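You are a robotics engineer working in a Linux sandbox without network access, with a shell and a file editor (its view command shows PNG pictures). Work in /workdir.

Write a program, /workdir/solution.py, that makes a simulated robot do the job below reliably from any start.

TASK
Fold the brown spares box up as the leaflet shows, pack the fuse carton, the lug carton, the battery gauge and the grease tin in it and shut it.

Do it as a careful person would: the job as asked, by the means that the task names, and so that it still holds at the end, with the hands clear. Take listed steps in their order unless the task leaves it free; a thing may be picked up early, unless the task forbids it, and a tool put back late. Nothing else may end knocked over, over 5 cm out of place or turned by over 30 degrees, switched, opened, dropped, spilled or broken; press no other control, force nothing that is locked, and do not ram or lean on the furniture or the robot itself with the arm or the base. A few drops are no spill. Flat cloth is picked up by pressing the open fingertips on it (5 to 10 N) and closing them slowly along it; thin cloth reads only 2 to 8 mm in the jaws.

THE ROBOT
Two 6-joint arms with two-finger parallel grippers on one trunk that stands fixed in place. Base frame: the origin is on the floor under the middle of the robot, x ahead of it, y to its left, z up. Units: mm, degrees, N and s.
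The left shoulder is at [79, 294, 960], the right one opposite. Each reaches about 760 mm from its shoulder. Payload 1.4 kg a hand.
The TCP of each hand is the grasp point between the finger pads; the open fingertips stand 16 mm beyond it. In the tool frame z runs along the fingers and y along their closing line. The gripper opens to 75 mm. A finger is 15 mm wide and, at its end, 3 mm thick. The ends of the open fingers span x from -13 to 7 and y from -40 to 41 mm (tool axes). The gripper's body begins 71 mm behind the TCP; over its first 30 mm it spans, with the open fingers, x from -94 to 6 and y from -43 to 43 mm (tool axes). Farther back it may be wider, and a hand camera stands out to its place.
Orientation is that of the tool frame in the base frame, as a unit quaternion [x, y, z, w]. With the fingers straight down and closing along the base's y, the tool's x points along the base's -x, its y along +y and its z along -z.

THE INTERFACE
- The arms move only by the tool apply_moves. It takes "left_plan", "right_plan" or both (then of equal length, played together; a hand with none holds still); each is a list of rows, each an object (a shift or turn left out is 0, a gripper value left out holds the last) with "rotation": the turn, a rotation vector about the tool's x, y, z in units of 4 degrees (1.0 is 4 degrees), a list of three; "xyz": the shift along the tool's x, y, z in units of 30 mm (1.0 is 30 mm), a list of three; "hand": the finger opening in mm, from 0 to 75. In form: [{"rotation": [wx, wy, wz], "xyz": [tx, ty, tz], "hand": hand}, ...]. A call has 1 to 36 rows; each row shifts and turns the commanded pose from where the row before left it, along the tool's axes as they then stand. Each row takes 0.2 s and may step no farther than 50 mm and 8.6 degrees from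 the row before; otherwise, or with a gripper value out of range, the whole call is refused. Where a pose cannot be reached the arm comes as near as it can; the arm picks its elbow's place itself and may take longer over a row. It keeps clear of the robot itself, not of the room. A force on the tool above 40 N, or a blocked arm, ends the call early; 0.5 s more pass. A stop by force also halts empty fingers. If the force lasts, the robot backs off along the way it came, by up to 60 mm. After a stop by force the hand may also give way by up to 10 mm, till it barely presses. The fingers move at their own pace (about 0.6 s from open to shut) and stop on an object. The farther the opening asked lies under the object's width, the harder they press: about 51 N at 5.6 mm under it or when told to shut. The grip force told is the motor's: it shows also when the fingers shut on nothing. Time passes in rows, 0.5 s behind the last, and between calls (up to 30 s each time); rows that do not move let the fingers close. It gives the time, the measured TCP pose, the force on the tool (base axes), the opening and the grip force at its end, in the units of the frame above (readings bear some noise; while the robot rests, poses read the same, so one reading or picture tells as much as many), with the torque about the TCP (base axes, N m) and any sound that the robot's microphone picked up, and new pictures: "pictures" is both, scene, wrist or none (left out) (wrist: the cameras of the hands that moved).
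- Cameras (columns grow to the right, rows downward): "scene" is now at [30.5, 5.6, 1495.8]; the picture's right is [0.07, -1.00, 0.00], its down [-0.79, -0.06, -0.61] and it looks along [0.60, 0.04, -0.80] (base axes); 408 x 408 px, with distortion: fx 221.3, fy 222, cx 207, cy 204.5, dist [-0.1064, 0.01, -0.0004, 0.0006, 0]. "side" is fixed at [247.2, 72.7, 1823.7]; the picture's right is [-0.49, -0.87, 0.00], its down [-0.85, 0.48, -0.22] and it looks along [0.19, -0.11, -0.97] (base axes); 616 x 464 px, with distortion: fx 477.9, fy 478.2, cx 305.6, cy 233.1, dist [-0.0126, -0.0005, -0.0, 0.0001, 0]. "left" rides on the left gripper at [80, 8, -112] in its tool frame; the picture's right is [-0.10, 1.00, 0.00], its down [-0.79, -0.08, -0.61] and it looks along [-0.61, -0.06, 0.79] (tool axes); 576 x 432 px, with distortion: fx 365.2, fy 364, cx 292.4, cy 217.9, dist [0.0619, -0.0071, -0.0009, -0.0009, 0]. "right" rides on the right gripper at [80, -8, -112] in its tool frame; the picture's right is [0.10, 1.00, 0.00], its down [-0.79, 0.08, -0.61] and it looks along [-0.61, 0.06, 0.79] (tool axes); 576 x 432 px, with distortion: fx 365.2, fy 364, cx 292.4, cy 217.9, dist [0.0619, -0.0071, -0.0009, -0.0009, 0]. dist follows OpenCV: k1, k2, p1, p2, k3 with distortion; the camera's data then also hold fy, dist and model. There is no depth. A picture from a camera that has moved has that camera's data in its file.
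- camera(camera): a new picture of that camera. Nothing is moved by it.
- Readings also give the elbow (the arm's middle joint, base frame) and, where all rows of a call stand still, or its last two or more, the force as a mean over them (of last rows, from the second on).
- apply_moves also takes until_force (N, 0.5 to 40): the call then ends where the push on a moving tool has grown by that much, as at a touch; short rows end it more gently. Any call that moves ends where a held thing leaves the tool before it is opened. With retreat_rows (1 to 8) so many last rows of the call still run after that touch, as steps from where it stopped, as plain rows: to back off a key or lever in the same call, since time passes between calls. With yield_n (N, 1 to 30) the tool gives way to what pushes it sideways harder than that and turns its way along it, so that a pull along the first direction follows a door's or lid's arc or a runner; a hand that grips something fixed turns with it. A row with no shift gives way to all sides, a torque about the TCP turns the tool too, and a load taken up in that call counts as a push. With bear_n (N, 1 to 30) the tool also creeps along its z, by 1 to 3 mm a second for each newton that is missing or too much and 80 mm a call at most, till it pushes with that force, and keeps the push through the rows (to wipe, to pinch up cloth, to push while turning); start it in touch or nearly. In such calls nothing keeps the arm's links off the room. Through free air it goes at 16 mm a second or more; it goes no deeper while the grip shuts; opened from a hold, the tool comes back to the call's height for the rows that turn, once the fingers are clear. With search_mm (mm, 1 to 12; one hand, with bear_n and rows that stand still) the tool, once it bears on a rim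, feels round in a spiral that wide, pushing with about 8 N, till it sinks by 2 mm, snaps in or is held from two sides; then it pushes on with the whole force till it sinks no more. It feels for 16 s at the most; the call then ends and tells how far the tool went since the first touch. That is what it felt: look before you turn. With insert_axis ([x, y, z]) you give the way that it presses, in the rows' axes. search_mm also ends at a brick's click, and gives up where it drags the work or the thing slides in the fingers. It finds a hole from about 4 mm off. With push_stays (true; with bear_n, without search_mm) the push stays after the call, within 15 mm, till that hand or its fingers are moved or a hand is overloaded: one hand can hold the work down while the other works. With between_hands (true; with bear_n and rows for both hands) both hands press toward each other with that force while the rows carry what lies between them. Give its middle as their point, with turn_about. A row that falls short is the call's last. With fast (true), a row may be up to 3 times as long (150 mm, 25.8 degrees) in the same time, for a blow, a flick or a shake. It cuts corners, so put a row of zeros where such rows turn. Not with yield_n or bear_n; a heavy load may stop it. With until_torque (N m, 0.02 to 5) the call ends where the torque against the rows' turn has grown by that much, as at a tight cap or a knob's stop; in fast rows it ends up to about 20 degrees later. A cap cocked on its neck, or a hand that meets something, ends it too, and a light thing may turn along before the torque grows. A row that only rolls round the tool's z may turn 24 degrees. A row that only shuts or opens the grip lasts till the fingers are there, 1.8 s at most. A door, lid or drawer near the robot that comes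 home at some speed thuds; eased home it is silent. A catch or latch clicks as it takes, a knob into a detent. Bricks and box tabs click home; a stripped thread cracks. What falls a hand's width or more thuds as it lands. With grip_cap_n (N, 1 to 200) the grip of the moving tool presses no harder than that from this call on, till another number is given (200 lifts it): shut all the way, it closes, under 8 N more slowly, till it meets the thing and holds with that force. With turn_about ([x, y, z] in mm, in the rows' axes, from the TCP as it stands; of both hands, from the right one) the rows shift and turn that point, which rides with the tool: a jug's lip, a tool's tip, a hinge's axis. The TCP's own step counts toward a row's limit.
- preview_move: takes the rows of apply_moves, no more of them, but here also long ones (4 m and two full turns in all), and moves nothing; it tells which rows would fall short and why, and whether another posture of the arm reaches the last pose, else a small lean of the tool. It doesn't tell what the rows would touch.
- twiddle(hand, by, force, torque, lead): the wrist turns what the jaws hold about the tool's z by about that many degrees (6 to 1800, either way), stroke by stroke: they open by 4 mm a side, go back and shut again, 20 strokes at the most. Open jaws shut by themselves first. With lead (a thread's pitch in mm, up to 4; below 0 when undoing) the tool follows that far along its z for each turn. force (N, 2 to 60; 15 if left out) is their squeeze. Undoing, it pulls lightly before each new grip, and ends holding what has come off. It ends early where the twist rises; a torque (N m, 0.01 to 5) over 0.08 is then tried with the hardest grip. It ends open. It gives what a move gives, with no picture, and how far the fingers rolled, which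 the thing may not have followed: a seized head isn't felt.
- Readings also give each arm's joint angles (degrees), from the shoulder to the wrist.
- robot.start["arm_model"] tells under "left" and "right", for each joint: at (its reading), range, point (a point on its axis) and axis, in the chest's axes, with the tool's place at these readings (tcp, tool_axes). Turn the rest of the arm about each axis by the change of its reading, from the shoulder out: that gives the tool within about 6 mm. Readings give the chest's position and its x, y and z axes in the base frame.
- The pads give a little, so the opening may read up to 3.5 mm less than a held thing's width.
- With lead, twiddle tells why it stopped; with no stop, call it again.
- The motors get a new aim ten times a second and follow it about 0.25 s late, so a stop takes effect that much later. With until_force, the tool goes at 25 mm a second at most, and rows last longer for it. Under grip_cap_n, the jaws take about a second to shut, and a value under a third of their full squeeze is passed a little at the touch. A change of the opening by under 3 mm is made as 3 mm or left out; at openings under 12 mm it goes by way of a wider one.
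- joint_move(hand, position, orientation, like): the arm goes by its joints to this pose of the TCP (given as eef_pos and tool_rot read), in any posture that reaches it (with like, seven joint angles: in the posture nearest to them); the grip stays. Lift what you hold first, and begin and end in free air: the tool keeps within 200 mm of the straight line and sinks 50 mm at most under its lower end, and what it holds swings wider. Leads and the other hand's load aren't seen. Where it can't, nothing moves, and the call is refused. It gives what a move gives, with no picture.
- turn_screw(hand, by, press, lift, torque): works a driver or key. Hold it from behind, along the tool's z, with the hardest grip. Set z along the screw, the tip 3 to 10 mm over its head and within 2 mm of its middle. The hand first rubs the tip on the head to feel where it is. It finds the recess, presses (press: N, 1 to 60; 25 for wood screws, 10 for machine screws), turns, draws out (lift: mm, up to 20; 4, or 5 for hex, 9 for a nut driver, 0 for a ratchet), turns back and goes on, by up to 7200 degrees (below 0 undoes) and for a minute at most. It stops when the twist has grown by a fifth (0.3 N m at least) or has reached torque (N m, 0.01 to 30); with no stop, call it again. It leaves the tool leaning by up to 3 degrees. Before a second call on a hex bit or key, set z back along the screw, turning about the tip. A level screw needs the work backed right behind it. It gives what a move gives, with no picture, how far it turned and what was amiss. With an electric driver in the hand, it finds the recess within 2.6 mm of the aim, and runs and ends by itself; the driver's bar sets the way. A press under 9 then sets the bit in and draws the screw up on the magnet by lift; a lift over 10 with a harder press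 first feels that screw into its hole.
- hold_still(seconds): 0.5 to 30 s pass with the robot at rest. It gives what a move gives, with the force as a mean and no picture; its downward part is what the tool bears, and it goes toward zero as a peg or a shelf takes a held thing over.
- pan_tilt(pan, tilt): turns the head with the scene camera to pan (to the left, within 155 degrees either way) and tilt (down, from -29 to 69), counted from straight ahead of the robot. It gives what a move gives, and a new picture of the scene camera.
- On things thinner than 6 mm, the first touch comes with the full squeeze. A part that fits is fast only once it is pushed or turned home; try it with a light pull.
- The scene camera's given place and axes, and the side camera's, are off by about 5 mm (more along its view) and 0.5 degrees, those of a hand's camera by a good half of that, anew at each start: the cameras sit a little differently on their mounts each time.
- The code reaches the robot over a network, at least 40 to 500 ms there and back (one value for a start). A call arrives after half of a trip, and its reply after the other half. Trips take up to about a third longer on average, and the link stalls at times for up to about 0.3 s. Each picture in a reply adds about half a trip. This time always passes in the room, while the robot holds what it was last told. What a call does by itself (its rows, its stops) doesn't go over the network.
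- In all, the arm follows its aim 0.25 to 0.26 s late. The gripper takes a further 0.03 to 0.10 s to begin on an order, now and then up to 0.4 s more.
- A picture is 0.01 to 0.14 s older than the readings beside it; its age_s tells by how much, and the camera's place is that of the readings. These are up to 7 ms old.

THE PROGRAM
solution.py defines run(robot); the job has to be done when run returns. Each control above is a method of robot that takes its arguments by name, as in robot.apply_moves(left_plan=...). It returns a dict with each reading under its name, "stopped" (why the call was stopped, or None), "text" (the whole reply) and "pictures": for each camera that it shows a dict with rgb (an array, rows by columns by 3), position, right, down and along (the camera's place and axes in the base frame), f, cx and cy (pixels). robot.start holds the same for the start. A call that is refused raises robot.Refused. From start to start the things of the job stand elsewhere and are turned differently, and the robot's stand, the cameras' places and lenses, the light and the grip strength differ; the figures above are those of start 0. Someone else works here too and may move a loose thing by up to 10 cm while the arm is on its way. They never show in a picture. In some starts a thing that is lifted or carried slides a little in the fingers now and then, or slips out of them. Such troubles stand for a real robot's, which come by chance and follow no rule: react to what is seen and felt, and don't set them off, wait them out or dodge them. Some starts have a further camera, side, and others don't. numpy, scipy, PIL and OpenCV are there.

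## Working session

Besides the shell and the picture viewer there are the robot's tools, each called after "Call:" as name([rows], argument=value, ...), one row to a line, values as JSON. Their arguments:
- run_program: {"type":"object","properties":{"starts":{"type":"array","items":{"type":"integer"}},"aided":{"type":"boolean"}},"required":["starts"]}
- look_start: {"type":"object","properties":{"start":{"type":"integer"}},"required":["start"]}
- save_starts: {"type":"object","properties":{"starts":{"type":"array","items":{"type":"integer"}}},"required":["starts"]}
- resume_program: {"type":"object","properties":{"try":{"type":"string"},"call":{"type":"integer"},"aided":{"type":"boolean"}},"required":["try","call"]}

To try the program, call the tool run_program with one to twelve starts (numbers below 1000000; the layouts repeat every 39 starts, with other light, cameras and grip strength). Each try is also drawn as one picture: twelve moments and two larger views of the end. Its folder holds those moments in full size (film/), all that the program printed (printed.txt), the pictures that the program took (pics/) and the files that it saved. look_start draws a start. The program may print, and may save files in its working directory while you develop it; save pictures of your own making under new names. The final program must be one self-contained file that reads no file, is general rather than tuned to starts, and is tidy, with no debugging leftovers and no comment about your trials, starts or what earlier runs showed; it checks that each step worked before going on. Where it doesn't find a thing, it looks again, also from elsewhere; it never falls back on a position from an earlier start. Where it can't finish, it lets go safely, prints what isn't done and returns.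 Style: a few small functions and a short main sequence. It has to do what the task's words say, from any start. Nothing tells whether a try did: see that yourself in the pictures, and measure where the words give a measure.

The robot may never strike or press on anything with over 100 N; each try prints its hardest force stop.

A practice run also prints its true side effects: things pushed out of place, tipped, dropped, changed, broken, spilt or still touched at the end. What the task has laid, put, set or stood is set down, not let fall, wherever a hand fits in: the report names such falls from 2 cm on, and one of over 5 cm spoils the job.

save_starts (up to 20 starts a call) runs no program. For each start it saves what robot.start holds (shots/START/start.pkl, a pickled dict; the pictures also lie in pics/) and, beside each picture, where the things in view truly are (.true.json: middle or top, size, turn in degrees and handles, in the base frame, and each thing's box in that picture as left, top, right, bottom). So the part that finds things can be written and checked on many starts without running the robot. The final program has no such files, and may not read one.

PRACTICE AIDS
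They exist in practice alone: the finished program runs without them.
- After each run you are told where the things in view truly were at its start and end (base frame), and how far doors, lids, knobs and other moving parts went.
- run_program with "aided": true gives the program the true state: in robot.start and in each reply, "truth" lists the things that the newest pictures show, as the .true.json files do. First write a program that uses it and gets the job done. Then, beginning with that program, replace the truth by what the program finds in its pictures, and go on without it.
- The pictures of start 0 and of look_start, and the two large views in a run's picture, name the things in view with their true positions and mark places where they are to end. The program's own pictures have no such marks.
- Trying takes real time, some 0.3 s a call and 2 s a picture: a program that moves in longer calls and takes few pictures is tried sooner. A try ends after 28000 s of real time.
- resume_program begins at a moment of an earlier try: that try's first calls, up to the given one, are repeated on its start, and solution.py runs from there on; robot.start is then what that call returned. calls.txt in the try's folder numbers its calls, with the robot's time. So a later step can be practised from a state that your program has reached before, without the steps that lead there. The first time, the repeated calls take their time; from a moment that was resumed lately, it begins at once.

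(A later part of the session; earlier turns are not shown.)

```bash
cd /workdir; cat dev/common.py; cat dev/t10.py; cat dev/build.py dev/p dev/S.py
```

```text
import pickle,os,time
np.set_printoptions(suppress=True,linewidth=200,precision=1)
SHORT={'inner wall':'iw','wall top':'wt','front wall':'fw','right front ear':'rfe','left front ear':'lfe','right back ear':'rbe','left back ear':'lbe','right side':'rs','left side':'ls','back wall':'bw','lid':'lid','lid flap':'flap','right lid wing':'rw','left lid wing':'lw'}
KEY={'iw':'inner','wt':'top','fw':'front','rfe':('front ear',1),'lfe':('front ear',-1),'rbe':('back ear',1),'lbe':('back ear',-1),'rs':('side',1),'ls':('side',-1),'bw':'back','lid':'lid','flap':'flap','rw':('wing',1),'lw':('wing',-1)}
def things(o):
    t=o.get('truth'); t=t if isinstance(t,list) else t['things']
    return {x['name'].replace('brown spares box','').strip():x for x in t}
LAST={}
def show(robot,tag='',cam=None):
    o=robot.camera(camera=cam or ('side' if 'side' in robot.start['pictures'] or LAST.get('side') else 'scene')); T=things(o); LAST.update(T)
    print('  ##',tag,(T['']['centre'],T['']['yaw'],T['']['tilt']) if '' in T else None,' '.join(f"{v}={T[k]['now']:.0f}" for k,v in SHORT.items() if k in T and abs(T[k]['now'])>.5))
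    return true_box()
def true_box():
    T=LAST; return Box(*T['']['centre'][:2],T['']['yaw'],{KEY[v]:T[k]['now'] for k,v in SHORT.items() if k in T})
def extra(o,n=150):
    return ' | '.join(l for l in o['text'].split('\n') if not l.startswith(('time','left_','right_','chest','head','left joints','right joints','stops so far')))[:n]
def say(arm,box,tag=''):
    s=arm.pose(); print(tag,arm.side[0],'tip',(s.tip()-box.t)@box.R,'err',(s.tip()-arm.step.tip())@box.R,turn_of(s.R@arm.step.R.T)@box.R,'F',arm.force@box.R,'w %.1f/%.1f'%(arm.width,arm.told),'g',arm.reply[arm.side+'_gripper_force'],extra(arm.reply))
def setup(robot,fresh=False):
    arms=[Arm(robot,s) for s in ('left','right')]
    play({a:joint_line(a,a.step,Step(PARK[a.side],DOWN,75)) for a in arms},30)
    box=show(robot,'start'); f='/workdir/dev/cal/%s.pkl'%os.getcwd().split('start')[-1]
    if fresh or not os.path.exists(f):
        for a in arms:
            sightings,m=calibrate(a,box); E=[]
            for v,R,t,W in sightings:
                Q,p=v.modelled(); Qm,tm=v.mounted(); tip=(TIP-tm)@Qm
                E.append(np.r_[p+Q@tip-(t+R@tip),turn_of(Q@R.T)])
            print(a.side,len(sightings),'%.2f'%m,'off',a.offset,'flex',a.flex*10,'mount',a.mount,a.root-ROOTS[a.side],'droop',a.droop*10,'res',np.median(np.abs(E),0)*1.5)
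        pickle.dump([(a.offset,a.flex,a.mount,a.droop,a.root) for a in arms],open(f,'wb'))
    for a,k in zip(arms,pickle.load(open(f,'rb'))): a.offset,a.flex,a.mount,a.droop,a.root=k; a.step=a.pose()
    return arms,box
class Counted:
    def __init__(s,r): s.r=r; s.n=0; s.bad=0; s.start=r.start; s.Refused=r.Refused
    def __getattr__(s,k):
        f=getattr(s.r,k)
        def g(**kw):
            s.n+=1; o=f(**kw)
            if o.get('stopped') or (k!='preview_move' and 'out of reach' in o.get('text','')) or 'leant' in o.get('text',''): print('   !!',s.n,o.get('stopped'),extra(o,200)); s.bad=getattr(s,'bad',0)+1; assert s.bad<3
            return o
        return g
def save(name,arms,**more):
    r=arms[0].robot; d=[{k:v for k,v in a.__dict__.items() if k not in('robot','reply')} for a in arms]
    d=[{k:((v.p,v.R,v.opening,v.pushes) if k=='step' else v) for k,v in x.items()} for x in d]
    os.makedirs('/workdir/dev/ck',exist_ok=True); pickle.dump((d,dict(LAST),r.n,more),open('/workdir/dev/ck/%s.pkl'%name,'wb')); print('CHECKPOINT',name,os.path.basename(os.getcwd()),r.n)
def restore(robot,name):
    d,last,robot.n,more=pickle.load(open('/workdir/dev/ck/%s.pkl'%name,'rb')); LAST.update(last); LAST['side']=1; arms=[]
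    for x in d:
        a=Arm.__new__(Arm); a.__dict__.update(x); a.robot=robot; a.step=Step(*x['step']); arms.append(a)
    return arms,show(robot,'resume')
def run(robot):
    try: trial(Counted(robot))
    except Exception:
        import traceback; traceback.print_exc(file=__import__('sys').stdout)
    print('\n'*2500)
def pinch_frame(u,cam,tilt,roll):
    R=turned(tilt*cross(EZ,cam))@frame(-EZ,cam)
    R=turned(roll*cross(u,EZ))@R
    return R,int(np.sign(R[:,1]@u))
def holder(arm,points,others,opening=0):
    best=None
    for k,pt in enumerate(points):
        for az in range(0,360,30):
            for tl in (0,15,30,45):
                if tl==0 and az: continue
                z=turned(az*EZ)@vec(sind(tl),0,-cosd(tl))
                for c in range(0,360,30):
                    R=frame(z,turned(c*EZ)@EX); s=with_tip(pt,R,opening)
                    if opening and abs(R[2,1])>.05: continue
                    m=arm.margin(s)
                    if m<10: continue
                    B=arm.balls(s); hi=B[2*len(FINGER):]
                    if (hi[:,2]-hi[:,3]).min()<765 or trunk_gap(B)<30: continue
                    g=min(gap(B,o) for o in others); sc=min(g,40)+min(m,25)*.5-tl*.3-k*3
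                    if best is None or sc>best[0]: best=(sc,s,m,az,tl,c,k,g)
    print('hold',best[0],best[2:]); return best[1]

def hinge_pose(H,u,c,tilt):
    def S(roll,w,d=1.5,lift=0,fi=0,fo=0,fx=0):
        R,g=pinch_frame(u,c*cross(EZ,u),tilt,roll); s=with_tip(H-d*u+(lift+3*abs(sind(tilt)))*EZ,R,w,-g)
        s.pushes=[(s.tip(-g),-fi*EZ),(s.tip(g),-fo*EZ-fx*u)]; return s
    return S
def pick_pinch(arms,H,u,rolls,tilts=range(-30,46,5),w=50):
    def sc(a,c,t):
        S=hinge_pose(H,u,c,t); st=[S(r,w if r<50 else 3) for r in rolls]
        return min(20,*(a.margin(s) for s in st),*(trunk_gap(a.balls(s))-15 for s in st))-abs(t)*.3
    best=max((sc(a,c,t),i,c,t) for i,a in enumerate(arms) for c in (1,-1) for t in tilts)
    print('pinch',best); return arms[best[1]],best[2],best[3]
ORI=[(tl,frame(turned(az*EZ)@vec(sind(tl),0,-cosd(tl)),turned(c*EZ)@EX)) for tl in (0,15,30,45) for az in range(0,360,30 if tl else 360) for c in range(0,360,30)]
def card_balls(box,skip=()):
    out=[]
    for name,(R,t) in box.frames().items():
        if name in skip: continue
        o=PANELS[name][3]; lo,hi=o.min(0),o.max(0)
        g=np.stack(np.meshgrid(*[np.linspace(lo[k],hi[k],int((hi[k]-lo[k])/14)+2) for k in (0,1)],[HALF]),-1).reshape(-1,3)@R.T+t
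        out.append(g[g[:,2]>TABLE+8])
    g=np.vstack(out); return np.c_[g,np.full(len(g),2.)]
LEAF=np.array([(565+z*.15,y,740+z,5) for y in range(-130,240,20) for z in range(0,280,20)],float)
def room(arm,steps,obst=(),floor=-99):
    m=25
    for s in steps:
        m=min(m,arm.margin(s))
        if m<floor: return m
    for s in steps:
        B=arm.balls(s); hi=B[2*len(FINGER):]
        m=min(m,trunk_gap(B)-15,(hi[:,2]-hi[:,3]).min()-TABLE+5,gap(B,LEAF),*(gap(B,o)-k for o,k in obst if len(o)))
        if m<floor: return m
    return m
def best_ori(arm,pts,obst=(),opening=0,ori=None):
    best=(-99,None)
    for tl,R in ori or ORI:
        sc=room(arm,[with_tip(p,R,opening) for p in pts],obst,best[0]+tl*.1)-tl*.1
        if sc>best[0]: best=(sc,R)
    return best
def between(a,b,s): return Box(a.x+s*(b.x-a.x),a.y+s*(b.y-a.y),a.yaw+s*((b.yaw-a.yaw+180)%360-180),a.angles)
def hover(a,step,**k):
    a.go(*joint_line(a,a.step,step),pace=30,**k)
def park(*arms):
    for a in arms: a.grip=0
    play({a:joint_line(a,a.step,Step(PARK[a.side],DOWN,75)) for a in arms},30)
def drag(robot,arms,box,goal,edge,N=6,spots=None):
    way=[between(box,goal,s) for s in np.linspace(0,1,9)]
    spots=spots or [(x,y) for x in (-70,0,70) for y in (-160,-100,-50,0,50,100,150,200,250)]
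    def fine(a,p):
        P=np.array([b.at(*p,3) for b in way]); r=np.hypot(*(P-a.root)[:,:2].T)
        return P if P[:,0].min()>max(edge+15,260) and r.max()<560 and P[:,0].max()<520 else None
    C=[[P for P in (fine(a,p) for p in spots) if P is not None] for a in arms]
    sep,A,B=max(((min(np.linalg.norm(A[0]-B[0]),300)+.5*min((A-B)[:,1].min(),150),A,B) for A in C[0] for B in C[1]),key=lambda c:c[0])
    s1,R1=best_ori(arms[0],A[::4],[(card_balls(b),0) for b in way[::4]]); o=np.vstack([arms[0].balls(with_tip(p,R1,0)) for p in A[::4]])
    s2,R2=best_ori(arms[1],B[::4],[(o,15)]+[(card_balls(b),0) for b in way[::4]]); print('drag',sep,s1,s2,(A[0]-box.t)@box.R,(B[0]-box.t)@box.R)
    job=list(zip(arms,(A,B),(R1,R2)))
    for a,P,R in job: hover(a,with_tip(P[0]+70*EZ,R,0))
    play({a:[with_tip(P[0]+6*EZ,R,0)] for a,P,R in job},15); play({a:[with_tip(P[0],R,0),with_tip(P[0],R,0,force=-N*EZ)] for a,P,R in job},3)
    plans={a:[] for a in arms}; n=int(max(np.linalg.norm(np.diff(P,axis=0),axis=1).sum() for _,P,_ in job)/7)+2
    for s in np.linspace(0,8,n+1)[1:]:
        i=min(int(s),7)
        for a,P,R in job: plans[a]+=a.plan([with_tip(P[i]+(s-i)*(P[i+1]-P[i]),R,0,force=-N*EZ+.45*N*unit(P[i+1]-P[i]))],99)
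    send(plans)
    for a in arms: say(a,goal,'dragged')
    play({a:[with_tip(P[-1],R,0,force=-N*EZ),with_tip(P[-1]+4*EZ,R,0),with_tip(P[-1]+70*EZ,R,0)] for a,P,R in job},10); park(*arms)
    return show(robot,'dragged')
def hinge_pose(H,u,c,tilt):
    def S(roll,w,d=1.5,lift=0,fi=0,fo=0,M=0):
        R,g=pinch_frame(u,c*cross(EZ,u),tilt,roll); s=with_tip(H-d*u+(lift+3*abs(sind(tilt)))*EZ,R,w,-g)
        s.pushes=[(s.tip(-g),-(fi+M*20)*EZ),(s.tip(-g)+50*u,M*20*EZ),(s.tip(g),-fo*EZ)]; s.g=g; return s
    return S
def pick_pinch(arms,Hs,u,rolls,tilts,obst=()):
    best=(-99,)
    for a in arms:
        for k,H in enumerate(Hs):
            for c in (1,-1):
                for t in tilts:
                    S=hinge_pose(H,u,c,t); sc=room(a,[S(r,w) for r,w in rolls],obst,best[0])-abs(t)*.15-k*.5
                    if sc>best[0]: best=(sc,a,k,c,t)
    print('pinch %.1f'%best[0],best[1].side,best[2:]); return best[1:]
def truth_angle(robot,a,name):
    LAST.update(things(robot.camera(camera=a.side))); return true_box().angles[name]

def twist_pose(H,u,c,tilt,u0):
    def S(phi,w,D=0,M=0,back=0):
        R,g=pinch_frame(u,c*cross(EZ,u),tilt,phi-90); e=cosd(phi)*u+sind(phi)*EZ; P=H+(u0+back)*e; s=with_tip(P,R,w)
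        s.pushes=[(H,-(D+M*20)*EZ),(H+50*u,M*20*EZ)]; return s
    return S
def pick_twist(arms,Hs,u,phis,obst,u0):
    best=(-99,)
    for a in arms:
        for k,H in enumerate(Hs):
            for c in (1,-1):
                for t in (0,15,-15,30,-30,45,-45):
                    S=twist_pose(H,u,c,t,u0); sc=room(a,[S(p,w) for p,w in phis],obst,best[0])-abs(t)*.1-k*.5
                    if sc>best[0]: best=(sc,a,k,c,t)
    print('twist %.1f'%best[0],best[1].side,best[2:]); return best[1:]
def flat_fold(robot,arms,box,name,Hbs,U,W,K,top=155,skip=(),u0=17,stop=45):
    obst=[(card_balls(box,[name,*skip]),-8)]
    a,k,c,t=pick_pinch(arms,[box.at(*h,3) for h in Hbs],box.way(*U),((-4,65),(45,45)),(-12,0,12),obst); Hb=Hbs[k]
    mk=lambda b:hinge_pose(b.at(*Hb,3),b.way(*U),c,t); S=mk(box); hover(a,S(-3,75,d=14,lift=60))
    M=lambda phi:K*min(phi,.34*phi+12)
    for n in range(7):
        box=fit_box([HandView(a)],show(robot,'',a.side),creases=[(name,3)]); S=mk(box); u=box.way(*U); rest=box.angles[name]
        if rest>stop: break
        w0=W*cosd(rest)+9; r0=-np.degrees(np.arcsin(3/w0))+.5
        a.go(S(r0,w0,d=4,lift=30),S(r0,w0,d=4,lift=6),pace=15); a.go(S(r0,w0,d=4),S(r0,w0,d=4,fi=12,fo=4),pace=5)
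        a.grip=14; a.go(S(r0,w0-9,d=0,fi=12,fo=4),pace=3); a.wait(); log=[]
        for roll in (10,22,34,45):
            d=np.clip((box.at(*Hb)-a.pose().tip(-a.step.g))@u,-5,12)
            log.append('d%.1f w%.1f g%.0f'%(d,a.width,a.reply[a.side+'_gripper_force']))
            a.go(S(roll,a.width,d=d,fi=15,M=M(roll+8+rest)*.8),pace=6); log.append('| %d:%.0f e%.1f'%(roll,truth_angle(robot,a,name),turn_of(a.pose().R@a.step.R.T)@cross(u,EZ)))
            if a.width<20: break
        print('  ',*log,'w%.1f'%a.width)
        a.go(S(min(roll,10),a.width,d=d,fi=4),pace=12); a.grip=0; a.go(a.step.but(3*EZ,opening=min(75,w0+8),pushes=[])); a.go(S(-3,75,d=14,lift=60),pace=20)
    if not top: park(a); return show(robot,'end')
    a0=a; a,k,c,t=pick_twist(arms,[box.at(*h,1.5) for h in Hbs],box.way(*U),((80,50),(120,3),(top,3)),obst,u0); Hb=Hbs[k]
    if a is not a0: park(a0)
    mk=lambda b:twist_pose(b.at(*Hb,1.5),b.way(*U),c,t,u0); S=mk(box); hover(a,S(85,75,back=60))
    box=fit_box([HandView(a)],show(robot,'',a.side),creases=[(name,3)]); S=mk(box); u=box.way(*U)
    a.go(S(80,60,back=40),S(80,60)); a.grip=60; a.go(S(85,3,D=4),S(90,3,D=6),pace=6); a.wait()
    for phi in (120,140,top):
        a.go(S(phi,3,D=8,M=M(phi)),pace=8); print('  twist',phi,truth_angle(robot,a,name),'e%.1f'%(turn_of(a.pose().R@a.step.R.T)@cross(u,EZ)),a.width,(a.pose().tip()-a.step.tip())@box.R)
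    a.go(S(90,3,D=3),pace=12); a.grip=0; a.go(S(90,40)); a.go(S(90,40,back=70)); park(a)
    return show(robot,'end')
def plan_hold(arm,box,spots,others,skip=()):
    best=(-99,)
    for k,p in enumerate(spots):
        sc,R=best_ori(arm,[box.at(*p,3)],[(others,15),(card_balls(box,skip),-5)])
        if sc-k>best[0]: best=(sc-k,p,R)
    print('hold %.1f'%best[0],best[1],box.R.T@best[2][:,2]); return best[1:]
def hold(arm,box,p,R,N=14):
    P=box.at(*p,3); hover(arm,with_tip(P+90*EZ,R,0)); arm.go(with_tip(P+6*EZ,R,0),pace=15); arm.go(with_tip(P,R,0),with_tip(P,R,0,force=-N*EZ),pace=4)
def unhold(arm):
    arm.go(arm.step.but(pushes=[]),arm.step.but(90*EZ,pushes=[]),pace=10); park(arm)
def ear_path(box,s,f,betas,r=40,z=30):
    out=[]
    for b in betas:
        d=vec(-s*sind(b),f*cosd(b),0); n=vec(s*cosd(b),f*sind(b),0); M=.003*np.clip(b+14,0,.34*max(b,0)+14)
        out.append((box.at(*(vec(s*98,f*73.3,z)+r*d+6*n)),-box.way(*n)*M/r*1000))
    return out
# ---- planning v2
OB={'box':None,'arms':[]}
def slack_of(arm,s,obst,card=None):
    m=arm.margin(s)
    if m<0: return m-20
    B=arm.balls(s); hi=B[2*len(FINGER):]
    return min(m*2+2,trunk_gap(B)-18,(hi[:,2]-hi[:,3]).min()-TABLE+5,gap(B,LEAF)-5,*(gap(B,o)-k for o,k in obst if len(o)))
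def room(arm,steps,obst=(),floor=-99):
    m=25
    for s in steps:
        m=min(m,arm.margin(s)*2+2)
        if m<floor: return m
    for s in steps:
        m=min(m,slack_of(arm,s,obst))
        if m<floor: return m
    return m
def route(a,goal):
    other=[b for b in OB['arms'] if b is not a][0]
    obst=[(other.balls(other.step),15),(card_balls(OB['box']),5)]
    def sl(s):
        B=a.balls(s); return min(slack_of(a,s,obst),(B[:,2]-B[:,3]).min()-TABLE-20)
    need=min(12,sl(a.step)-2,sl(goal)-2); rng=np.random.default_rng(0); qa,qb=a.angles(a.step),a.angles(goal); best=(-999,None)
    for i in range(150):
        via=[Step(*chain(a.root,qa+(qb-qa)*t+rng.normal(0,1,6)*vec(8,8,8,12,12,25)*min(2,.3+i/30)+vec(0,-8,-4,10,0,0))[:2],goal.opening) for t in ([] if i==0 else [.5] if i%2 else [.25,.75])]
        P=[a.step,*via,goal]; path=[s for x,y in zip(P,P[1:]) for s in joint_line(a,x,y)]; m=99
        for s in path[::2]:
            m=min(m,sl(s))
            if m<best[0]: break
        if m>best[0]: best=(m,path)
        if m>=need: break
    if best[0]<need or i>20: print('   route',a.side,i,'%.0f need %.0f'%(best[0],need))
    return best[1]
def hover(a,step,**k):
    a.go(*route(a,step),pace=30,**k)
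def park(*arms):
    for a in arms: a.grip=0; hover(a,Step(PARK[a.side],DOWN,75)); resync(a)
def resync(a):
    if abs(a.q-a.wish).max()>1.5:
        print('   resync',a.side,a.q-a.wish); a.read(a.robot.joint_move(hand=a.side,position=a.sent[0].tolist(),orientation=Rotation.from_matrix(a.sent[1]).as_quat().tolist())); print('   ->',a.q-a.wish)
_show,_restore,_setup=show,restore,setup
def show(robot,tag='',cam=None):
    OB['box']=_show(robot,tag,cam); return OB['box']
def restore(robot,name):
    arms,box=_restore(robot,name); OB['arms']=arms; return arms,box
def setup(robot):
    arms,box=_setup(robot); OB['arms']=arms; return arms,box
def bent(box,**k): return Box(box.x,box.y,box.yaw,{**box.angles,**k.pop('a',{}),**k})
def face_grip(box,name,at,zdir,c,w,back=0):
    R,t=box.frames()[name]; z=R@vec(*zdir,0); Q=frame(z,c*cross(R[:,2],z))
    return Step(R@vec(*at,HALF)+t-back*Q[:,2],Q,w)
def hinge_of(box,name):
    R,t=box.frames()[name]; return R@PANELS[name][1]+t,R@PANELS[name][2]
def couple(at,axis,M):
    e=unit(cross(axis,vec(.3,.5,.8))); f=cross(axis,e)*M*20
    return [(at+50*e,f),(at,-f)]
def plan_hold(arm,box,spots,others,skip=()):
    best=(-99,); cb=card_balls(box,skip)
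    for k,p in enumerate(spots):
        sc,R=best_ori(arm,[box.at(*p,3),box.at(*p,70)],[(others,15),(cb,0)])
        if sc-k>best[0]: best=(sc-k,p,R)
        if sc>20: break
    print('hold %.1f'%best[0],best[1],box.R.T@best[2][:,2]); return best[1:]
def hold(arm,box,p,R,N=14):
    P=box.at(*p,3); hover(arm,with_tip(P+70*EZ,R,0)); arm.go(with_tip(P+6*EZ,R,0),pace=15); arm.go(with_tip(P,R,0),with_tip(P,R,0,force=-N*EZ),pace=4); return P
def unhold(arm):
    arm.go(arm.step.but(pushes=[]),arm.step.but(70*EZ,pushes=[]),pace=10); park(arm)
def ear_twist(robot,arms,box,s,f,K=.003,top=150):
    name=('front ear' if f<0 else 'back ear',s)
    def S(box,b,lean,c,w,back=0):
        return face_grip(bent(box,a={name:b,('side',s):min(84,box.angles['side',s])}),name,(s*136,f*(73.3+36)),(-s*cosd(lean),-f*sind(lean)),c,w,back)
    b0=box.angles[name]; cb=card_balls(box,[name]); best=(-99,)
    def poses(l,c): return [S(box,b0,l,c,30,36),S(box,b0,l,c,30),S(box,45,l,c,3),S(box,100,l,c,3),S(box,top,l,c,3),S(box,85,l,c,20,36)]
    for a in arms:
      for l in (0,15,-15,30,-30,45):
        for c in (1,-1):
            P=poses(l,c); sc=min(room(a,P,[],best[0]),min(bent(box,a={('side',s):84}).gap(a.balls(x),[name]) for x in P)*3+5)-abs(l)*.1
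            if sc>best[0]: best=(sc,l,c,a)
    print(name,best[:3],best[3].side); _,l,c,a=best; h=arms[1-arms.index(a)]
    spots=[(x,y) for y in ((200,280,140) if h.side=='right' else (-160,-110)) for x in (0,60,-60)]
    P=hold(h,box,*plan_hold(h,box,spots,np.vstack([a.balls(x) for x in poses(l,c)]))); box=show(robot,'held')
    hover(a,S(box,b0,l,c,30,36)); a.go(S(box,b0,l,c,30)); a.grip=40; a.go(S(box,b0,l,c,3)); a.wait(); say(a,box,'grip')
    H,ax=hinge_of(box,name); d=(H-P)*vec(1,1,0)
    def T(b,M):
        x=S(box,b,l,c,3); x.pushes=couple(H,ax,M)+[(H,-M*ax[2]*1000*cross(EZ,d)/(d@d))]; return x
    b=b0
    for b1 in (30,70,110,top):
        a.go(*[T(x,K*min(x-b0,.34*x+12)) for x in np.linspace(b,b1,5)[1:]],pace=10); b=b1
    say(a,box,'tw%d'%b); show(robot)
    a.go(*[T(x,0) for x in (130,110,85)]); a.grip=0; a.go(S(box,85,l,c,20)); a.go(S(box,85,l,c,20,36)); park(a); unhold(h)
    return show(robot,'end')
def chain_pt(box,name,at,**ang):
    R,t=bent(box,**ang).frames()[name]; return R@vec(*at)+t
def both(paths,pace):
    """paths: {arm:[steps]} of equal length, kept in time."""
    plans={a:[] for a in paths}
    for steps in zip(*paths.values()):
        for a,x in zip(paths,steps): plans[a]+=a.plan([x],pace)
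        n=max(map(len,plans.values()))
        for r in plans.values(): r+=[dict(xyz=[0,0,0])]*(n-len(r))
    return send(plans)
def side_fold(robot,arms,box,s,T=8,K=.01,lean=9,w=45,top=150):
    name=('side',s)
    def S(box,th,c,tilt,y=0,M=None):
        u=box.way(s,0); R,g=pinch_frame(u,c*cross(EZ,u),tilt,-lean); e=cosd(th)*u+sind(th)*EZ; n=sind(th)*u-cosd(th)*EZ
        ov=np.interp(th,(15,50),(0,11)); C=box.at(s*96.5,y,HALF)+HALF*n+(48*e-ov*unit(EZ+sind(lean)*u) if th<90-lean else (48-ov)*e)
        M=K*min(th,.34*th+12) if M is None else M; r=48 if th<90-lean else 48-ov
        x=with_tip(C+HALF*u+2.5*abs(sind(tilt))*EZ,R,w,g,force=-T*max(cosd(th),0)*e-M/r*1000*n); x.g=g; return x
    opts=[]
    for a in arms:
        y=30*np.sign(box.way(0,1)[1])*(1 if a.side=='left' else -1)
        for c in (1,-1):
            for t in (0,15,-15,30,-30):
                P=[S(box,th,c,t,y) for th in (0,45,90,120,top)]; P.append(P[0].but(70*EZ,pushes=[])); opts.append((room(a,P)-abs(t)*.15,a,c,t,P,y))
    best=(-99,)
    for sc,a,c,t,P,y in sorted(opts,key=lambda o:-o[0])[:4]:
        if sc<best[0]: break
        h=arms[1-arms.index(a)]; s2,p,R=plan_hold2(h,box,[(-s*30,-y),(-s*45,-y*1.5)],a,P,-15*EZ+5*box.way(s,0))
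        if min(sc,s2)>best[0]: best=(min(sc,s2),sc,s2,a,h,c,t,y,p,R)
    a,h,c,t,y,p,R=best[3:]; print('side',s,vec(*best[1:3]),a.side,c,t,p,box.R.T@R[:,2]); S0=S; S=lambda b,th,c,t,M=None:S0(b,th,c,t,y,M)
    hold(h,box,p,R,15); box=show(robot,'held'); h0=h.step; u=box.way(s,0)
    s0=S(box,0,c,t).but(pushes=[]); tip=s0.tip(S(box,0,c,t).g); hover(a,s0.but(8*u+60*EZ)); a.go(s0.but(8*u+6*EZ)); x=s0.but(8*u); a.go(x,x.but(pushes=[(tip,-3*EZ)]),pace=3)
    def go(steps,pace): both({a:steps,h:[h0.but(pushes=[(h0.tip(),-15*EZ-.5*x.pushes[0][1]*vec(1,1,0))]) for x in steps]},pace)
    go([s0.but(pushes=[(tip,-2*EZ-T*u)])],3); say(a,box,'edge')
    t0=0
    for t1,d in ((8,2),(20,2.4),(50,5),(90,8),(120,8),(top,8)):
        go([S(box,th,c,t) for th in np.linspace(t0,t1,int((t1-t0)/d)+1)[1:]],12); t0=t1; say(a,box,'th%d'%t1); show(robot)
        if (a.step.tip()-a.pose().tip())@u>22: print('SLIP'); break
    go([S(box,th,c,t,M=K*max(0,th-85)) for th in (135,120,105,90,78)],12) if t1==top else 0; a.go(a.step.but(8*u,pushes=[]),a.step.but(8*u+40*EZ,pushes=[])); park(a); unhold(h)
    return show(robot,'end')

def plan_hold2(h,box,spots,a,P,F):
    true=np.vstack([a.balls(x) for x in P]); aimed=np.vstack([a.aimed_balls(x) for x in P]); best=(-99,)
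    for k,p in enumerate(spots):
        for tl,R in ORI:
            x=with_tip(box.at(*p,3),R,0,force=F); cost=tl*.1+k*2; sc=room(h,[x,x.but(70*EZ,pushes=[])],[],best[0]+cost)
            if sc-cost>best[0]:
                B=h.balls(x); A=h.aimed_balls(x); sc=min(sc,gap(B,true)-10,gap(A,aimed)-12,gap(B,aimed)+5,box.gap(B,['base'])*2,trunk_gap(A)-10)
                if sc-cost>best[0]: best=(sc-cost,p,R)
    return best

def crease(phi,rest=0): return max(0,min(phi-rest,.34*phi+12))
def plan_two(arms,box,options,spots,F):
    """options: [(cost,params,steps)]"""
    opts=sorted(((room(a,P+[P[0].but(60*EZ,pushes=[])])-cost,i,k) for i,a in enumerate(arms) for k,(cost,_,P) in enumerate(options)),reverse=True); best=(-99,)
    for sc,i,k in opts[:6]:
        if sc<best[0]: break
        s2,p,R=plan_hold2(arms[1-i],box,spots(options[k][1]),arms[i],options[k][2],F)
        if min(sc,s2)>best[0]: best=(min(sc,s2),sc,s2,i,k,p,R)
    _,sc,s2,i,k,p,R=best; print('two',vec(sc,s2),arms[i].side,options[k][1],p,box.R.T@R[:,2]); return arms[i],arms[1-i],options[k][1],p,R
def front_lift(robot,arms,box,T=6,K=.013):
    def S(box,th,c,tilt,x,lean=9,unload=0):
        u=box.way(0,-1); R,g=pinch_frame(u,c*cross(EZ,u),tilt,-lean); r=min(th*.6,5+th*.27); psi=th+2*r
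        pt=lambda d:chain_pt(box,'inner',(x,-178+d,0),front=th,top=r,inner=r); ov=np.interp(th,(12,35),(0,12))
        C=pt(0)-ov*unit(EZ+sind(lean)*u) if psi<90-lean else pt(ov); d=C-box.at(x,-76.5,HALF); e=unit(d); n=cross(cross(u,EZ),e)
        F=K*crease(th)*1000/np.linalg.norm(d)*n-T*max(0,cosd(psi))*e
        s=with_tip(C+HALF*u+2.5*abs(sind(tilt))*EZ,R,np.interp(th,(20,70),(55,25)),g,force=F*(1-unload)); s.g=g; return s
    a,h,k,p,R=plan_two(arms,box,[(abs(t)*.15,(c,t,x),[S(box,th,c,t,x) for th in (0,30,60,88)]) for c in (1,-1) for t in (0,15,-15) for x in (-25,25)],lambda k:[(-k[2],15),(-2*k[2],15)],-15*EZ)
    hold(h,box,p,R,15); box=show(robot,'held'); u=box.way(0,-1)
    s0=S(box,0,*k,unload=1); tip=s0.tip(s0.g); hover(a,s0.but(8*u+50*EZ)); a.go(s0.but(8*u+5*EZ)); x=s0.but(8*u); a.go(x,x.but(pushes=[(tip,-3*EZ)]),pace=3)
    a.go(s0.but(pushes=[(tip,-3*EZ-T*u)]),pace=3); say(a,box,'edge'); t0=0
    for t1,d in ((4,1),(14,1.5),(35,3),(60,5),(88,5)):
        a.go(*[S(box,th,*k) for th in np.linspace(t0,t1,int((t1-t0)/d)+1)[1:]],pace=12); t0=t1; say(a,box,'th%d'%t1); show(robot)
        if (a.step.tip()-a.pose().tip())@u>20: print('SLIP'); break
    else: a.go(S(box,70,*k,unload=.5),S(box,55,*k,unload=1),S(box,45,*k,unload=1))
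    a.go(a.step.but(12*u,pushes=[]),a.step.but(12*u+50*EZ,pushes=[])); park(a); unhold(h)
    return show(robot,'end')
def roll_in(robot,arms,box,K=.013):
    A=box.angles; th0,r0=A['front'],(A['top']+A['inner'])/2
    def S(box,t,c,tilt,x):
        u=box.way(0,-1); th=np.interp(t,(-1,0,1),(th0-15,th0,89)); r=np.interp(t,(0,1,2),(r0,40,90)); lean=np.interp(t,(1,1.3,1.9),(10,10,0)); R,g=pinch_frame(u,c*cross(EZ,u),tilt,-lean)
        psi=th+2*r; C=chain_pt(box,'inner',(x,-178+13,0),front=th,top=r,inner=r); n=cosd(psi)*EZ-sind(psi)*u
        y=(C-box.at(x,-78))@-u; w=np.interp(t,(1,1.3),(60,0))+np.interp(t,(1,1.3),(0,1))*(y+np.interp(t,(1.3,1.5,2),(8,0,-8)))
        F=K*crease(r,r0)*1000/36*n*np.interp(t,(1.3,1.6),(1,0))+np.interp(t,(0,1,1.2,1.4),(0,3,3,0))*-u+np.interp(t,(1.3,1.6,2),(0,1,.6))*-11*EZ
        s=with_tip(C-HALF*u*np.interp(psi,(100,200),(-1,1))+2.5*abs(sind(tilt))*EZ,R,max(w,0),-g,force=F); s.g=g; return s
    a,h,k,p,R=plan_two(arms,box,[(abs(t)*.15,(c,t,x),[S(box,v,c,t,x) for v in (-1,0,1,1.3,1.6,2)]) for c in (1,-1) for t in (0,15,-15) for x in (-25,25)],lambda k:[(-k[2],40),(-2*k[2],40)],-15*EZ)
    hold(h,box,p,R,15); box=show(robot,'held'); hover(a,S(box,-1,*k).but(40*EZ)); a.go(S(box,-1,*k)); t0=-1
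    for t1 in (0,1,1.2,1.4,1.6,1.8,2):
        a.go(*[S(box,t,*k) for t in np.linspace(t0,t1,5)[1:]],pace=8); t0=t1; say(a,box,'t%.1f'%t1); show(robot)
    a.grip=200; a.wait(); say(a,box,'shut'); show(robot); a.grip=0; a.go(a.step.but(opening=25,pushes=[])); a.wait(); a.go(a.step.but(60*EZ)); park(a); unhold(h)
    return show(robot,'end')
def trial(robot):
    arms,box=restore(robot,'ears')
    box=front_lift(robot,arms,box); save('lift',arms)
    if box.angles['front']>30: box=roll_in(robot,arms,box); save('front',arms)
import glob,sys
parts=[open(f).read().strip('\n') for f in sorted(glob.glob('/workdir/src/[a-y]_*.py'))]
parts+=[open(f).read().strip('\n') for f in (['/workdir/dev/common.py',sys.argv[1]] if len(sys.argv)>1 else ['/workdir/src/z_main.py'])]
open('/workdir/solution.py','w').write('\n\n\n'.join(parts)+'\n')
#!/bin/bash
grep -v '^$' $(ls -d /workdir/runs/* | tail -1)/printed.txt | cut -c1-${1:-170}
import glob as _g,sys,pickle
for _f in sorted(_g.glob('/workdir/src/[a-y]_*.py')): exec(compile(open(_f).read(),_f,'exec'))
np.set_printoptions(suppress=True,linewidth=200,precision=1)
```

```bash
cd /workdir; cat src/d_see.py src/e_cal.py; cat dev/u.py dev/mont.py; ls runs | tail -20
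```

```text
# ---------------------------------------------------------------- pictures

SEEN_TIP = vec(5.7, 2, 16)


def sample(image, uv):
    """The image at these pixel places; not a number outside it."""
    flat = uv.astype(np.float32).reshape(-1, uv.shape[-2], 2)
    parts = [cv2.remap(image, u[..., 0], u[..., 1], cv2.INTER_LINEAR, borderMode=cv2.BORDER_CONSTANT,
                       borderValue=(np.nan,) * 4) for u in np.array_split(flat, len(flat) // 30000 + 1)]
    return np.concatenate(parts).reshape(uv.shape[:-1] + image.shape[2:])


class View:
    """A picture with its lens and its camera's pose (R, t) in the base frame."""

    def __init__(self, picture):
        self.f = vec(picture['f'], picture.get('fy', picture['f']))
        self.c = vec(picture['cx'], picture['cy'])
        self.dist = vec(*picture.get('dist', [0] * 5))
        u, _, v = np.linalg.svd(np.array([picture['right'], picture['down'], picture['along']], float).T)
        self.R, self.t = u @ v, vec(*picture['position'])
        self.rgb = cv2.GaussianBlur(picture['rgb'].astype(np.float32), (0, 0), .7)
        self.brown = (self.rgb[..., 0] - self.rgb[..., 2]) / (self.rgb.sum(2) + 30)

    def lens(self, Y):
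        z = np.maximum(Y[..., 2], 1)
        x, y = Y[..., 0] / z, Y[..., 1] / z
        r2 = np.minimum(x * x + y * y, 2.5)
        k1, k2, p1, p2, k3 = self.dist
        g = 1 + r2 * (k1 + r2 * (k2 + r2 * k3))
        return np.stack([x * g + 2 * p1 * x * y + p2 * (r2 + 2 * x * x),
                         y * g + p1 * (r2 + 2 * y * y) + 2 * p2 * x * y], -1) * self.f + self.c

    def pixels(self, X):
        return self.lens((X - self.t) @ self.R)

    def rays(self, uv):
        K = np.array([[self.f[0], 0, self.c[0]], [0, self.f[1], self.c[1]], [0, 0, 1]])
        n = cv2.undistortPointsIter(np.array(uv, float).reshape(-1, 1, 2), K, self.dist, None, None, (3, 30, 1e-9))
        return np.c_[n[:, 0], np.ones(len(n))] @ self.R.T

    def on_level(self, uv, z):
        rays = self.rays(uv)
        return self.t + rays * ((z - self.t[2]) / rays[:, 2:])


class HandView(View):
    """A new picture of an arm's own camera, with the fingers masked."""

    def __init__(self, arm):
        super().__init__(arm.robot.camera(camera=arm.side)['pictures'][arm.side])
        R = self.R @ arm.camera[0].T
        self.q = joints(ROOTS[arm.side], self.t - R @ arm.camera[1], R)[0]
        self.arm, self.torque, self.slack, self.width = arm, arm.torque, arm.slack, arm.width
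        self.place()
        R, t = self.mounted()
        hand = np.zeros(self.brown.shape, np.uint8)
        finger = np.array([(8, -2, 18), (8, 5, 18), (-12, -2, 18), (-12, 5, 18), (8, -2, -70), (8, 30, -70),
                           (-90, -2, -70), (-90, 15, -70)]) + vec(0, self.width / 2, 0)
        for part in (finger, finger * vec(1, -1, 1), np.array(list(itertools.product((8, -94), (-70, 70), (-66, -90))))):
            cv2.fillConvexPoly(hand, cv2.convexHull(self.lens((part - t) @ R).astype(np.int32)), 1)
        self.brown[cv2.dilate(hand, np.ones((9, 9), np.uint8)) > 0] = np.nan

    def mounted(self):
        return turned(self.arm.mount[3:]) @ self.arm.camera[0], self.arm.camera[1] + self.arm.mount[:3]

    def modelled(self):
        p, R = chain(self.arm.root, self.q + self.arm.joint_error(self.q, self.torque, self.slack))[:2]
        Q, t = self.mounted()
        return R @ Q, p + R @ t

    def place(self):
        self.R, self.t = self.modelled()

    def tip_pixels(self):
        R, t = self.mounted()
        tip = SEEN_TIP + vec(0, self.width / 2, 0)
        return self.lens((np.array([tip, tip * vec(1, -1, 1)]) - t) @ R)


def rough_match(view, box, span=30, turn=8, step=3):
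    """Shift and turn a view over the table until the flat blank's outline fits; gives the score."""
    xs, ys = np.arange(-220, 220, 1.5), np.arange(-260, 390, 1.5)
    grid = box.t + np.stack([*np.meshgrid(xs, ys), np.full((len(ys), len(xs)), 2.)], -1) @ box.R.T
    top = sample(view.brown, view.pixels(grid))
    top[(grid - view.t) @ view.R[:, 2] < 20] = np.nan
    top = cv2.GaussianBlur(np.nan_to_num(np.clip(top / .06, -1, 1)).astype(np.float32), (0, 0), 1)
    P, out, eye = EDGE_AT[EDGE_PANEL > 0][::2, :2], EDGE_OUT[EDGE_PANEL > 0][::2, :2], (view.t - box.t) @ box.R
    d = np.arange(-span, span + .1, step)
    shifts, tried = np.stack(np.meshgrid(d, d), -1).reshape(-1, 1, 2), []
    for a in np.arange(-turn, turn + .1, 1.5):
        Q = turned(a * EZ)[:2, :2]
        inner, outer = (sample(top, ((P + k * out - eye[:2]) @ Q.T + eye[:2] + shifts - (xs[0], ys[0])) / 1.5)
                        for k in (-3, 3))
        score = np.nansum(np.minimum(inner, -outer).clip(-.5, 1) - .5 * (-inner).clip(0, 1), 1)
        score -= .03 * np.hypot(*shifts[:, 0].T) + .1 * abs(a)
        tried.append((score.max(), a, *shifts[score.argmax(), 0]))
    score, a, dx, dy = max(tried)
    view.R, view.t = turned(-a * EZ) @ view.R, view.t - turned(-a * EZ) @ box.way(dx, dy)
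    return score


def outline_matches(view, box, reach):
    """Which points of the card's cut edges show, on which face, at which pixels, and the normals there."""
    P, out, normal = box.edges()
    eye = view.t - P
    face = -HALF * np.sign((eye * normal).sum(1) * (eye * out).sum(1))[:, None]
    P = P + normal * face
    uv = view.pixels(P)
    n = unit((view.pixels(P + .5 * np.cross(out, normal)) - uv)[:, ::-1] * (1, -1))
    n *= np.sign(((view.pixels(P + .5 * out) - uv) * n).sum(1))[:, None]
    s = np.arange(-reach - 3, reach + 3.1)
    line = sample(view.brown, uv[:, None] + s[None, :, None] * n[:, None])
    inner, outer, s = (line[:, :-6] + line[:, 1:-5]) / 2, (line[:, 6:] + line[:, 5:-1]) / 2, s[3:-3]
    drop = np.nan_to_num(np.where((inner > .04) & (outer < .02), line[:, 2:-4] - line[:, 4:-2], 0))
    k, i = (drop * (1 - .3 * (s / reach) ** 2)).argmax(1), np.arange(len(P))
    good = (drop[i, k] > .04) & (k > 0) & (k < len(s) - 1) & (-eye @ view.R[:, 2] > 30)
    k = k.clip(1, len(s) - 2)
    a, b, c = drop[i, k - 1], drop[i, k], drop[i, k + 1]
    off = s[k] + np.clip((a - c) / (2 * (a - 2 * b + c) - 1e-9), -1, 1)
    return good, face[good], (uv + off[:, None] * n)[good], n[good]


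def fine_match(view, box, loose=(15, 5), reaches=(14, 10, 6, 4, 3, 3)):
    """Move a view until the card's outline fits; gives the number of fitting points and the fit's information."""
    R0, t0, prior = view.R, view.t, np.diag(np.repeat(vec(*loose), 3) ** -2)
    for reach in reaches:
        good, face, seen, n = outline_matches(view, box, reach)
        P, _, normal = box.edges()
        P = P[good] + normal[good] * face

        def misfit(x):
            return ((view.lens((P - view.t - x[:3]) @ (turned(x[3:]) @ view.R)) - seen) * n).sum(1)
        for _ in range(3):
            r = misfit(np.zeros(6))
            J = np.array([(misfit(e / 100) - r) * 100 for e in np.eye(6)]).T
            w = .25 / (1 + (4 * r / reach) ** 2)
            H = J.T @ (J * w[:, None]) + prior
            x = -np.linalg.solve(H, J.T @ (w * r) + prior @ np.r_[view.t - t0, turn_of(view.R @ R0.T)])
            view.R, view.t = turned(x[3:]) @ view.R, view.t + x[:3]
    return (abs(r) < 1.2).sum(), H


def fingertips(views):
    """Where the two open fingers end in a hand's pictures, or None."""
    image, found = np.percentile([v.rgb.max(2) for v in views], 70, axis=0).astype(np.float32), []
    for u, v in views[0].tip_pixels().astype(int) - 30:
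        patch = cv2.resize(image[v:v + 60, u:u + 60], None, fx=4, fy=4, interpolation=cv2.INTER_CUBIC)
        dark = patch < (np.percentile(patch, 2) + np.median(patch[:40])) / 2
        _, labels = cv2.connectedComponents(dark.astype(np.uint8))
        low = labels[-1][labels[-1] > 0]
        ys, xs = np.nonzero(labels == np.bincount(low).argmax()) if len(low) else ([0], [0])
        end = xs[ys < min(ys) + 12] if min(ys) > 4 else [0]
        if not 8 < np.ptp(end) < 44:
            return None
        found.append((u + (end.mean() + .5) / 4 - .5, v + ys.min() / 4 - .5))
    return np.array(found)


def fit_box(views, box, loose=(5, 5, 2), creases=(), reaches=(14, 10, 6, 4, 3, 3)):
    """The box that best fits the views, starting from a guess; creases lists (name, spread) left free."""
    spread = np.r_[loose, [s for _, s in creases], np.tile(np.repeat((1.2, .3), 3), len(views))]
    count, poses = 3 + len(creases), [(v.R, v.t) for v in views]

    def state(x):
        x = x * spread
        for v, (R, t), d in zip(views, poses, x[count:].reshape(-1, 6)):
            pivot = t + 150 * R[:, 2]
            v.R, v.t = turned(d[3:]) @ R, pivot + turned(d[3:]) @ (t - pivot) + d[:3]
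        angles = {name: box.angles.get(name, 0) + d for (name, _), d in zip(creases, x[3:])}
        return Box(box.x + x[0], box.y + x[1], box.yaw + x[2], {**box.angles, **angles})

    def misfit(x):
        P, _, normal = state(x).edges()
        return np.concatenate([((v.pixels(P[good] + normal[good] * face) - seen) * n).sum(1)
                               for v, (good, face, seen, n) in zip(views, matches)])
    x = np.zeros(len(spread))
    for reach in reaches:
        guess = state(x)
        matches = [outline_matches(v, guess, reach) for v in views]
        r = misfit(x)
        J = np.array([(misfit(x + e / 100) - r) * 100 for e in np.eye(len(x))]).T
        for _ in range(3):
            w = .25 / (1 + (4 * r / reach) ** 2)
            H = J.T @ (J * w[:, None]) + np.eye(len(x))
            x = x - np.linalg.solve(H, J.T @ (w * r) + x)
            r = misfit(x)
    found = state(x)
    found.support, found.doubt = (abs(r) < 1.2).sum(), (np.sqrt(np.diag(np.linalg.inv(H))) * spread)[:count]
    return found
# ---------------------------------------------------------------- calibration on the flat blank

def viewpoints(arm, box, count):
    """Varied poses from which the hand's camera sees much of the blank's outline."""
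    rng, P, found = np.random.default_rng(0), box.edges()[0], []
    for _ in range(6000):
        lean = turned(rng.uniform(0, 360) * EZ) @ vec(rng.uniform(0, .9), 0, -1)
        R = frame(lean, turned(rng.uniform(0, 360) * EZ) @ EX)
        step = Step(box.at(*rng.uniform((-170, -210, 80), (170, 330, 160))), R, 75)
        q, margin = joints(arm.root, step.p, R)
        Y = (P - step.p - R @ vec(80, 0, -112)) @ R @ np.array([[0, -.79, -.61], [1, 0, 0], [0, -.61, .79]])
        seen = (abs(Y[:, 0]) < .72 * Y[:, 2]) & (abs(Y[:, 1] + .3 * Y[:, 2]) < .25 * Y[:, 2]) & (Y[:, 2] < 380)
        if margin > 9 and seen.sum() > 70 and np.linalg.eigvalsh(np.cov(P[seen, :2].T))[0] > 400:
            balls = arm_balls(arm.root, q, 75)
            if trunk_gap(balls) > 35 and (balls[:, 2] - balls[:, 3]).min() > TABLE + 55 \
                    and (balls[:, 0] + balls[:, 3]).max() < box.x + 170:
                found.append((q * vec(2, 2, 2, 1, 1, .6), step, seen.sum()))
    if not found:
        raise Trouble('the blank is out of reach')
    chosen = [max(found, key=lambda c: c[2])]
    while len(chosen) < min(count, len(found)):
        chosen.append(max(found, key=lambda c: min(np.linalg.norm(c[0] - d[0]) for d in chosen) + c[2] / 10))
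    route = [chosen.pop(0)]
    while chosen:
        route.append(chosen.pop(int(np.argmin([np.linalg.norm(c[0] - route[-1][0]) for c in chosen]))))
    return [c[1] for c in route]


def sighting(view, box, rough):
    """A view's true pose, found from the flat blank, with its weight matrix; None if too little fits."""
    view.place()
    if rough:
        rough_match(view, box)
    count, H = fine_match(view, box)
    spread = np.linalg.inv(H) + np.diag(np.repeat((.6, .15), 3) ** 2)
    return (view, view.R, view.t, np.linalg.cholesky(np.linalg.inv(spread)).T) if count > 50 else None


def adjust(arm, sightings, tips=None):
    """Fit an arm's joint offsets, give, camera mount and root to the sightings; gives the median misfit."""
    spread = np.r_[.7, 1, 1, 3, 3, 3, 0, .03, .05, .1, .1, 0, 3, 3, 3, .4, .4, .4, 12, 8, 5]

    def misfit(x):
        arm.offset, flex, arm.mount, shift = np.split(x * spread, (6, 12, 18))
        arm.flex, arm.root, r = FLEX + flex, ROOTS[arm.side] + shift, [x]
        for view, R, t, W in sightings:
            Q, p = view.modelled()
            r.append(W @ np.r_[p - t, turn_of(Q @ R.T)])
        if tips is not None:
            r.append((sightings[0][0].tip_pixels() - tips).ravel() / 1.2)
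        return np.concatenate(r)
    x = least_squares(misfit, np.zeros(len(spread)), loss='soft_l1', f_scale=2, max_nfev=15).x
    return np.median(abs(misfit(x)[len(x):])) if sightings else np.inf


def calibrate(arm, box):
    """Learn where an arm truly is from its camera's views of the flat blank."""
    views, sightings, lags = [], [], []
    for step in viewpoints(arm, box, 12):
        arm.go(*joint_line(arm, arm.step, step), pace=30)
        views.append(HandView(arm))
        lags.append(arm.q - arm.wish + arm.droop)
        arm.droop = np.mean(lags, axis=0)
        sightings += filter(None, [sighting(views[-1], box, rough=True)])
        adjust(arm, sightings)
    arm.go(*joint_line(arm, arm.step, Step(PARK[arm.side], DOWN, 75)), pace=30)
    for rough in (True, False):
        sightings = list(filter(None, (sighting(view, box, rough) for view in views)))
        misfit = adjust(arm, sightings, fingertips(views) if sightings else None)
    return sightings, misfit
import numpy as np, cv2, json, pickle
def Kd(p): return np.array([[p['f'],0,p['cx']],[0,p.get('fy',p['f']),p['cy']],[0,0,1.]]), np.array(p.get('dist',[0]*5),float)
def axes(p): return np.array([p['right'],p['down'],p['along']],float)
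def rays(p,uv):
    K,d=Kd(p); n=cv2.undistortPointsIter(np.array(uv,float).reshape(-1,1,2),K,d,None,None,(3,30,1e-9)).reshape(-1,2)
    return np.c_[n,np.ones(len(n))]@axes(p)
def onz(p,uv,z):
    r=rays(p,uv); c=np.array(p['position'],float); return c+r*((z-c[2])/r[:,2])[:,None]
def proj(p,X):
    K,d=Kd(p); Y=(np.array(X,float).reshape(-1,3)-np.array(p['position']))@axes(p).T
    return cv2.projectPoints(Y,np.zeros(3),np.zeros(3),K,d)[0].reshape(-1,2)
def tri(obs):
    A=np.zeros((3,3));b=np.zeros(3)
    for p,uv in obs:
        r=rays(p,[uv])[0]; r/=np.linalg.norm(r); M=np.eye(3)-np.outer(r,r); A+=M; b+=M@np.array(p['position'])
    return np.linalg.solve(A,b)
def load(path):
    p=json.load(open(path[:-4]+'.json')); p['rgb']=cv2.imread(path)[...,::-1].copy(); return p
def start(s): return pickle.load(open(f'/workdir/shots/{s}/start.pkl','rb'))
def truth(s):
    th={}
    for c in ['side','scene','left','right']:
        for t in json.load(open(f'/workdir/shots/{s}/pics/000_{c}.true.json'))['things']: th.setdefault(t['name'],t)
    return th
import sys,glob,cv2,numpy as np,os
# mont.py run cam first last step cols [y0 y1 x0 x1] [scale]
a=sys.argv[1:]
run=sorted(glob.glob('/workdir/runs/*'))[-1] if a[0]=='-' else glob.glob(f'/workdir/runs/{a[0]}*')[0]
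fs=sorted(glob.glob(f'{run}/pics/*_{a[1]}.png'))
fs=[fs[int(i)] for i in a[2].split(',')] if ',' in a[2] else fs[slice(*[int(x) if x else None for x in a[2].split(':')])]
cols=int(a[3]); ims=[]
for f in fs:
    im=cv2.imread(f)
    if len(a)>7: im=im[int(a[4]):int(a[5]),int(a[6]):int(a[7])]
    sc=float(a[-1]) if len(a) in (5,9) else 1
    im=cv2.resize(im,None,fx=sc,fy=sc,interpolation=cv2.INTER_CUBIC if sc>1 else cv2.INTER_AREA); cv2.putText(im,os.path.basename(f)[:-4],(2,12),0,.45,(0,255,255),1); ims.append(im)
h=max(i.shape[0] for i in ims);w=max(i.shape[1] for i in ims)
ims=[cv2.copyMakeBorder(i,0,h-i.shape[0],0,w-i.shape[1],0) for i in ims]
while len(ims)%cols: ims.append(ims[0]*0)
cv2.imwrite('/tmp/m.png',np.vstack([np.hstack(ims[i:i+cols]) for i in range(0,len(ims),cols)]))
017_start1
018_start1
019_start1
020_start1
021_start1
022_start1
023_start1
024_start1
025_start1
026_start1
027_start1
028_start1
029_start1
030_start1
031_start1
032_start1
033_start1
034_start1
035_start1
036_start1
```

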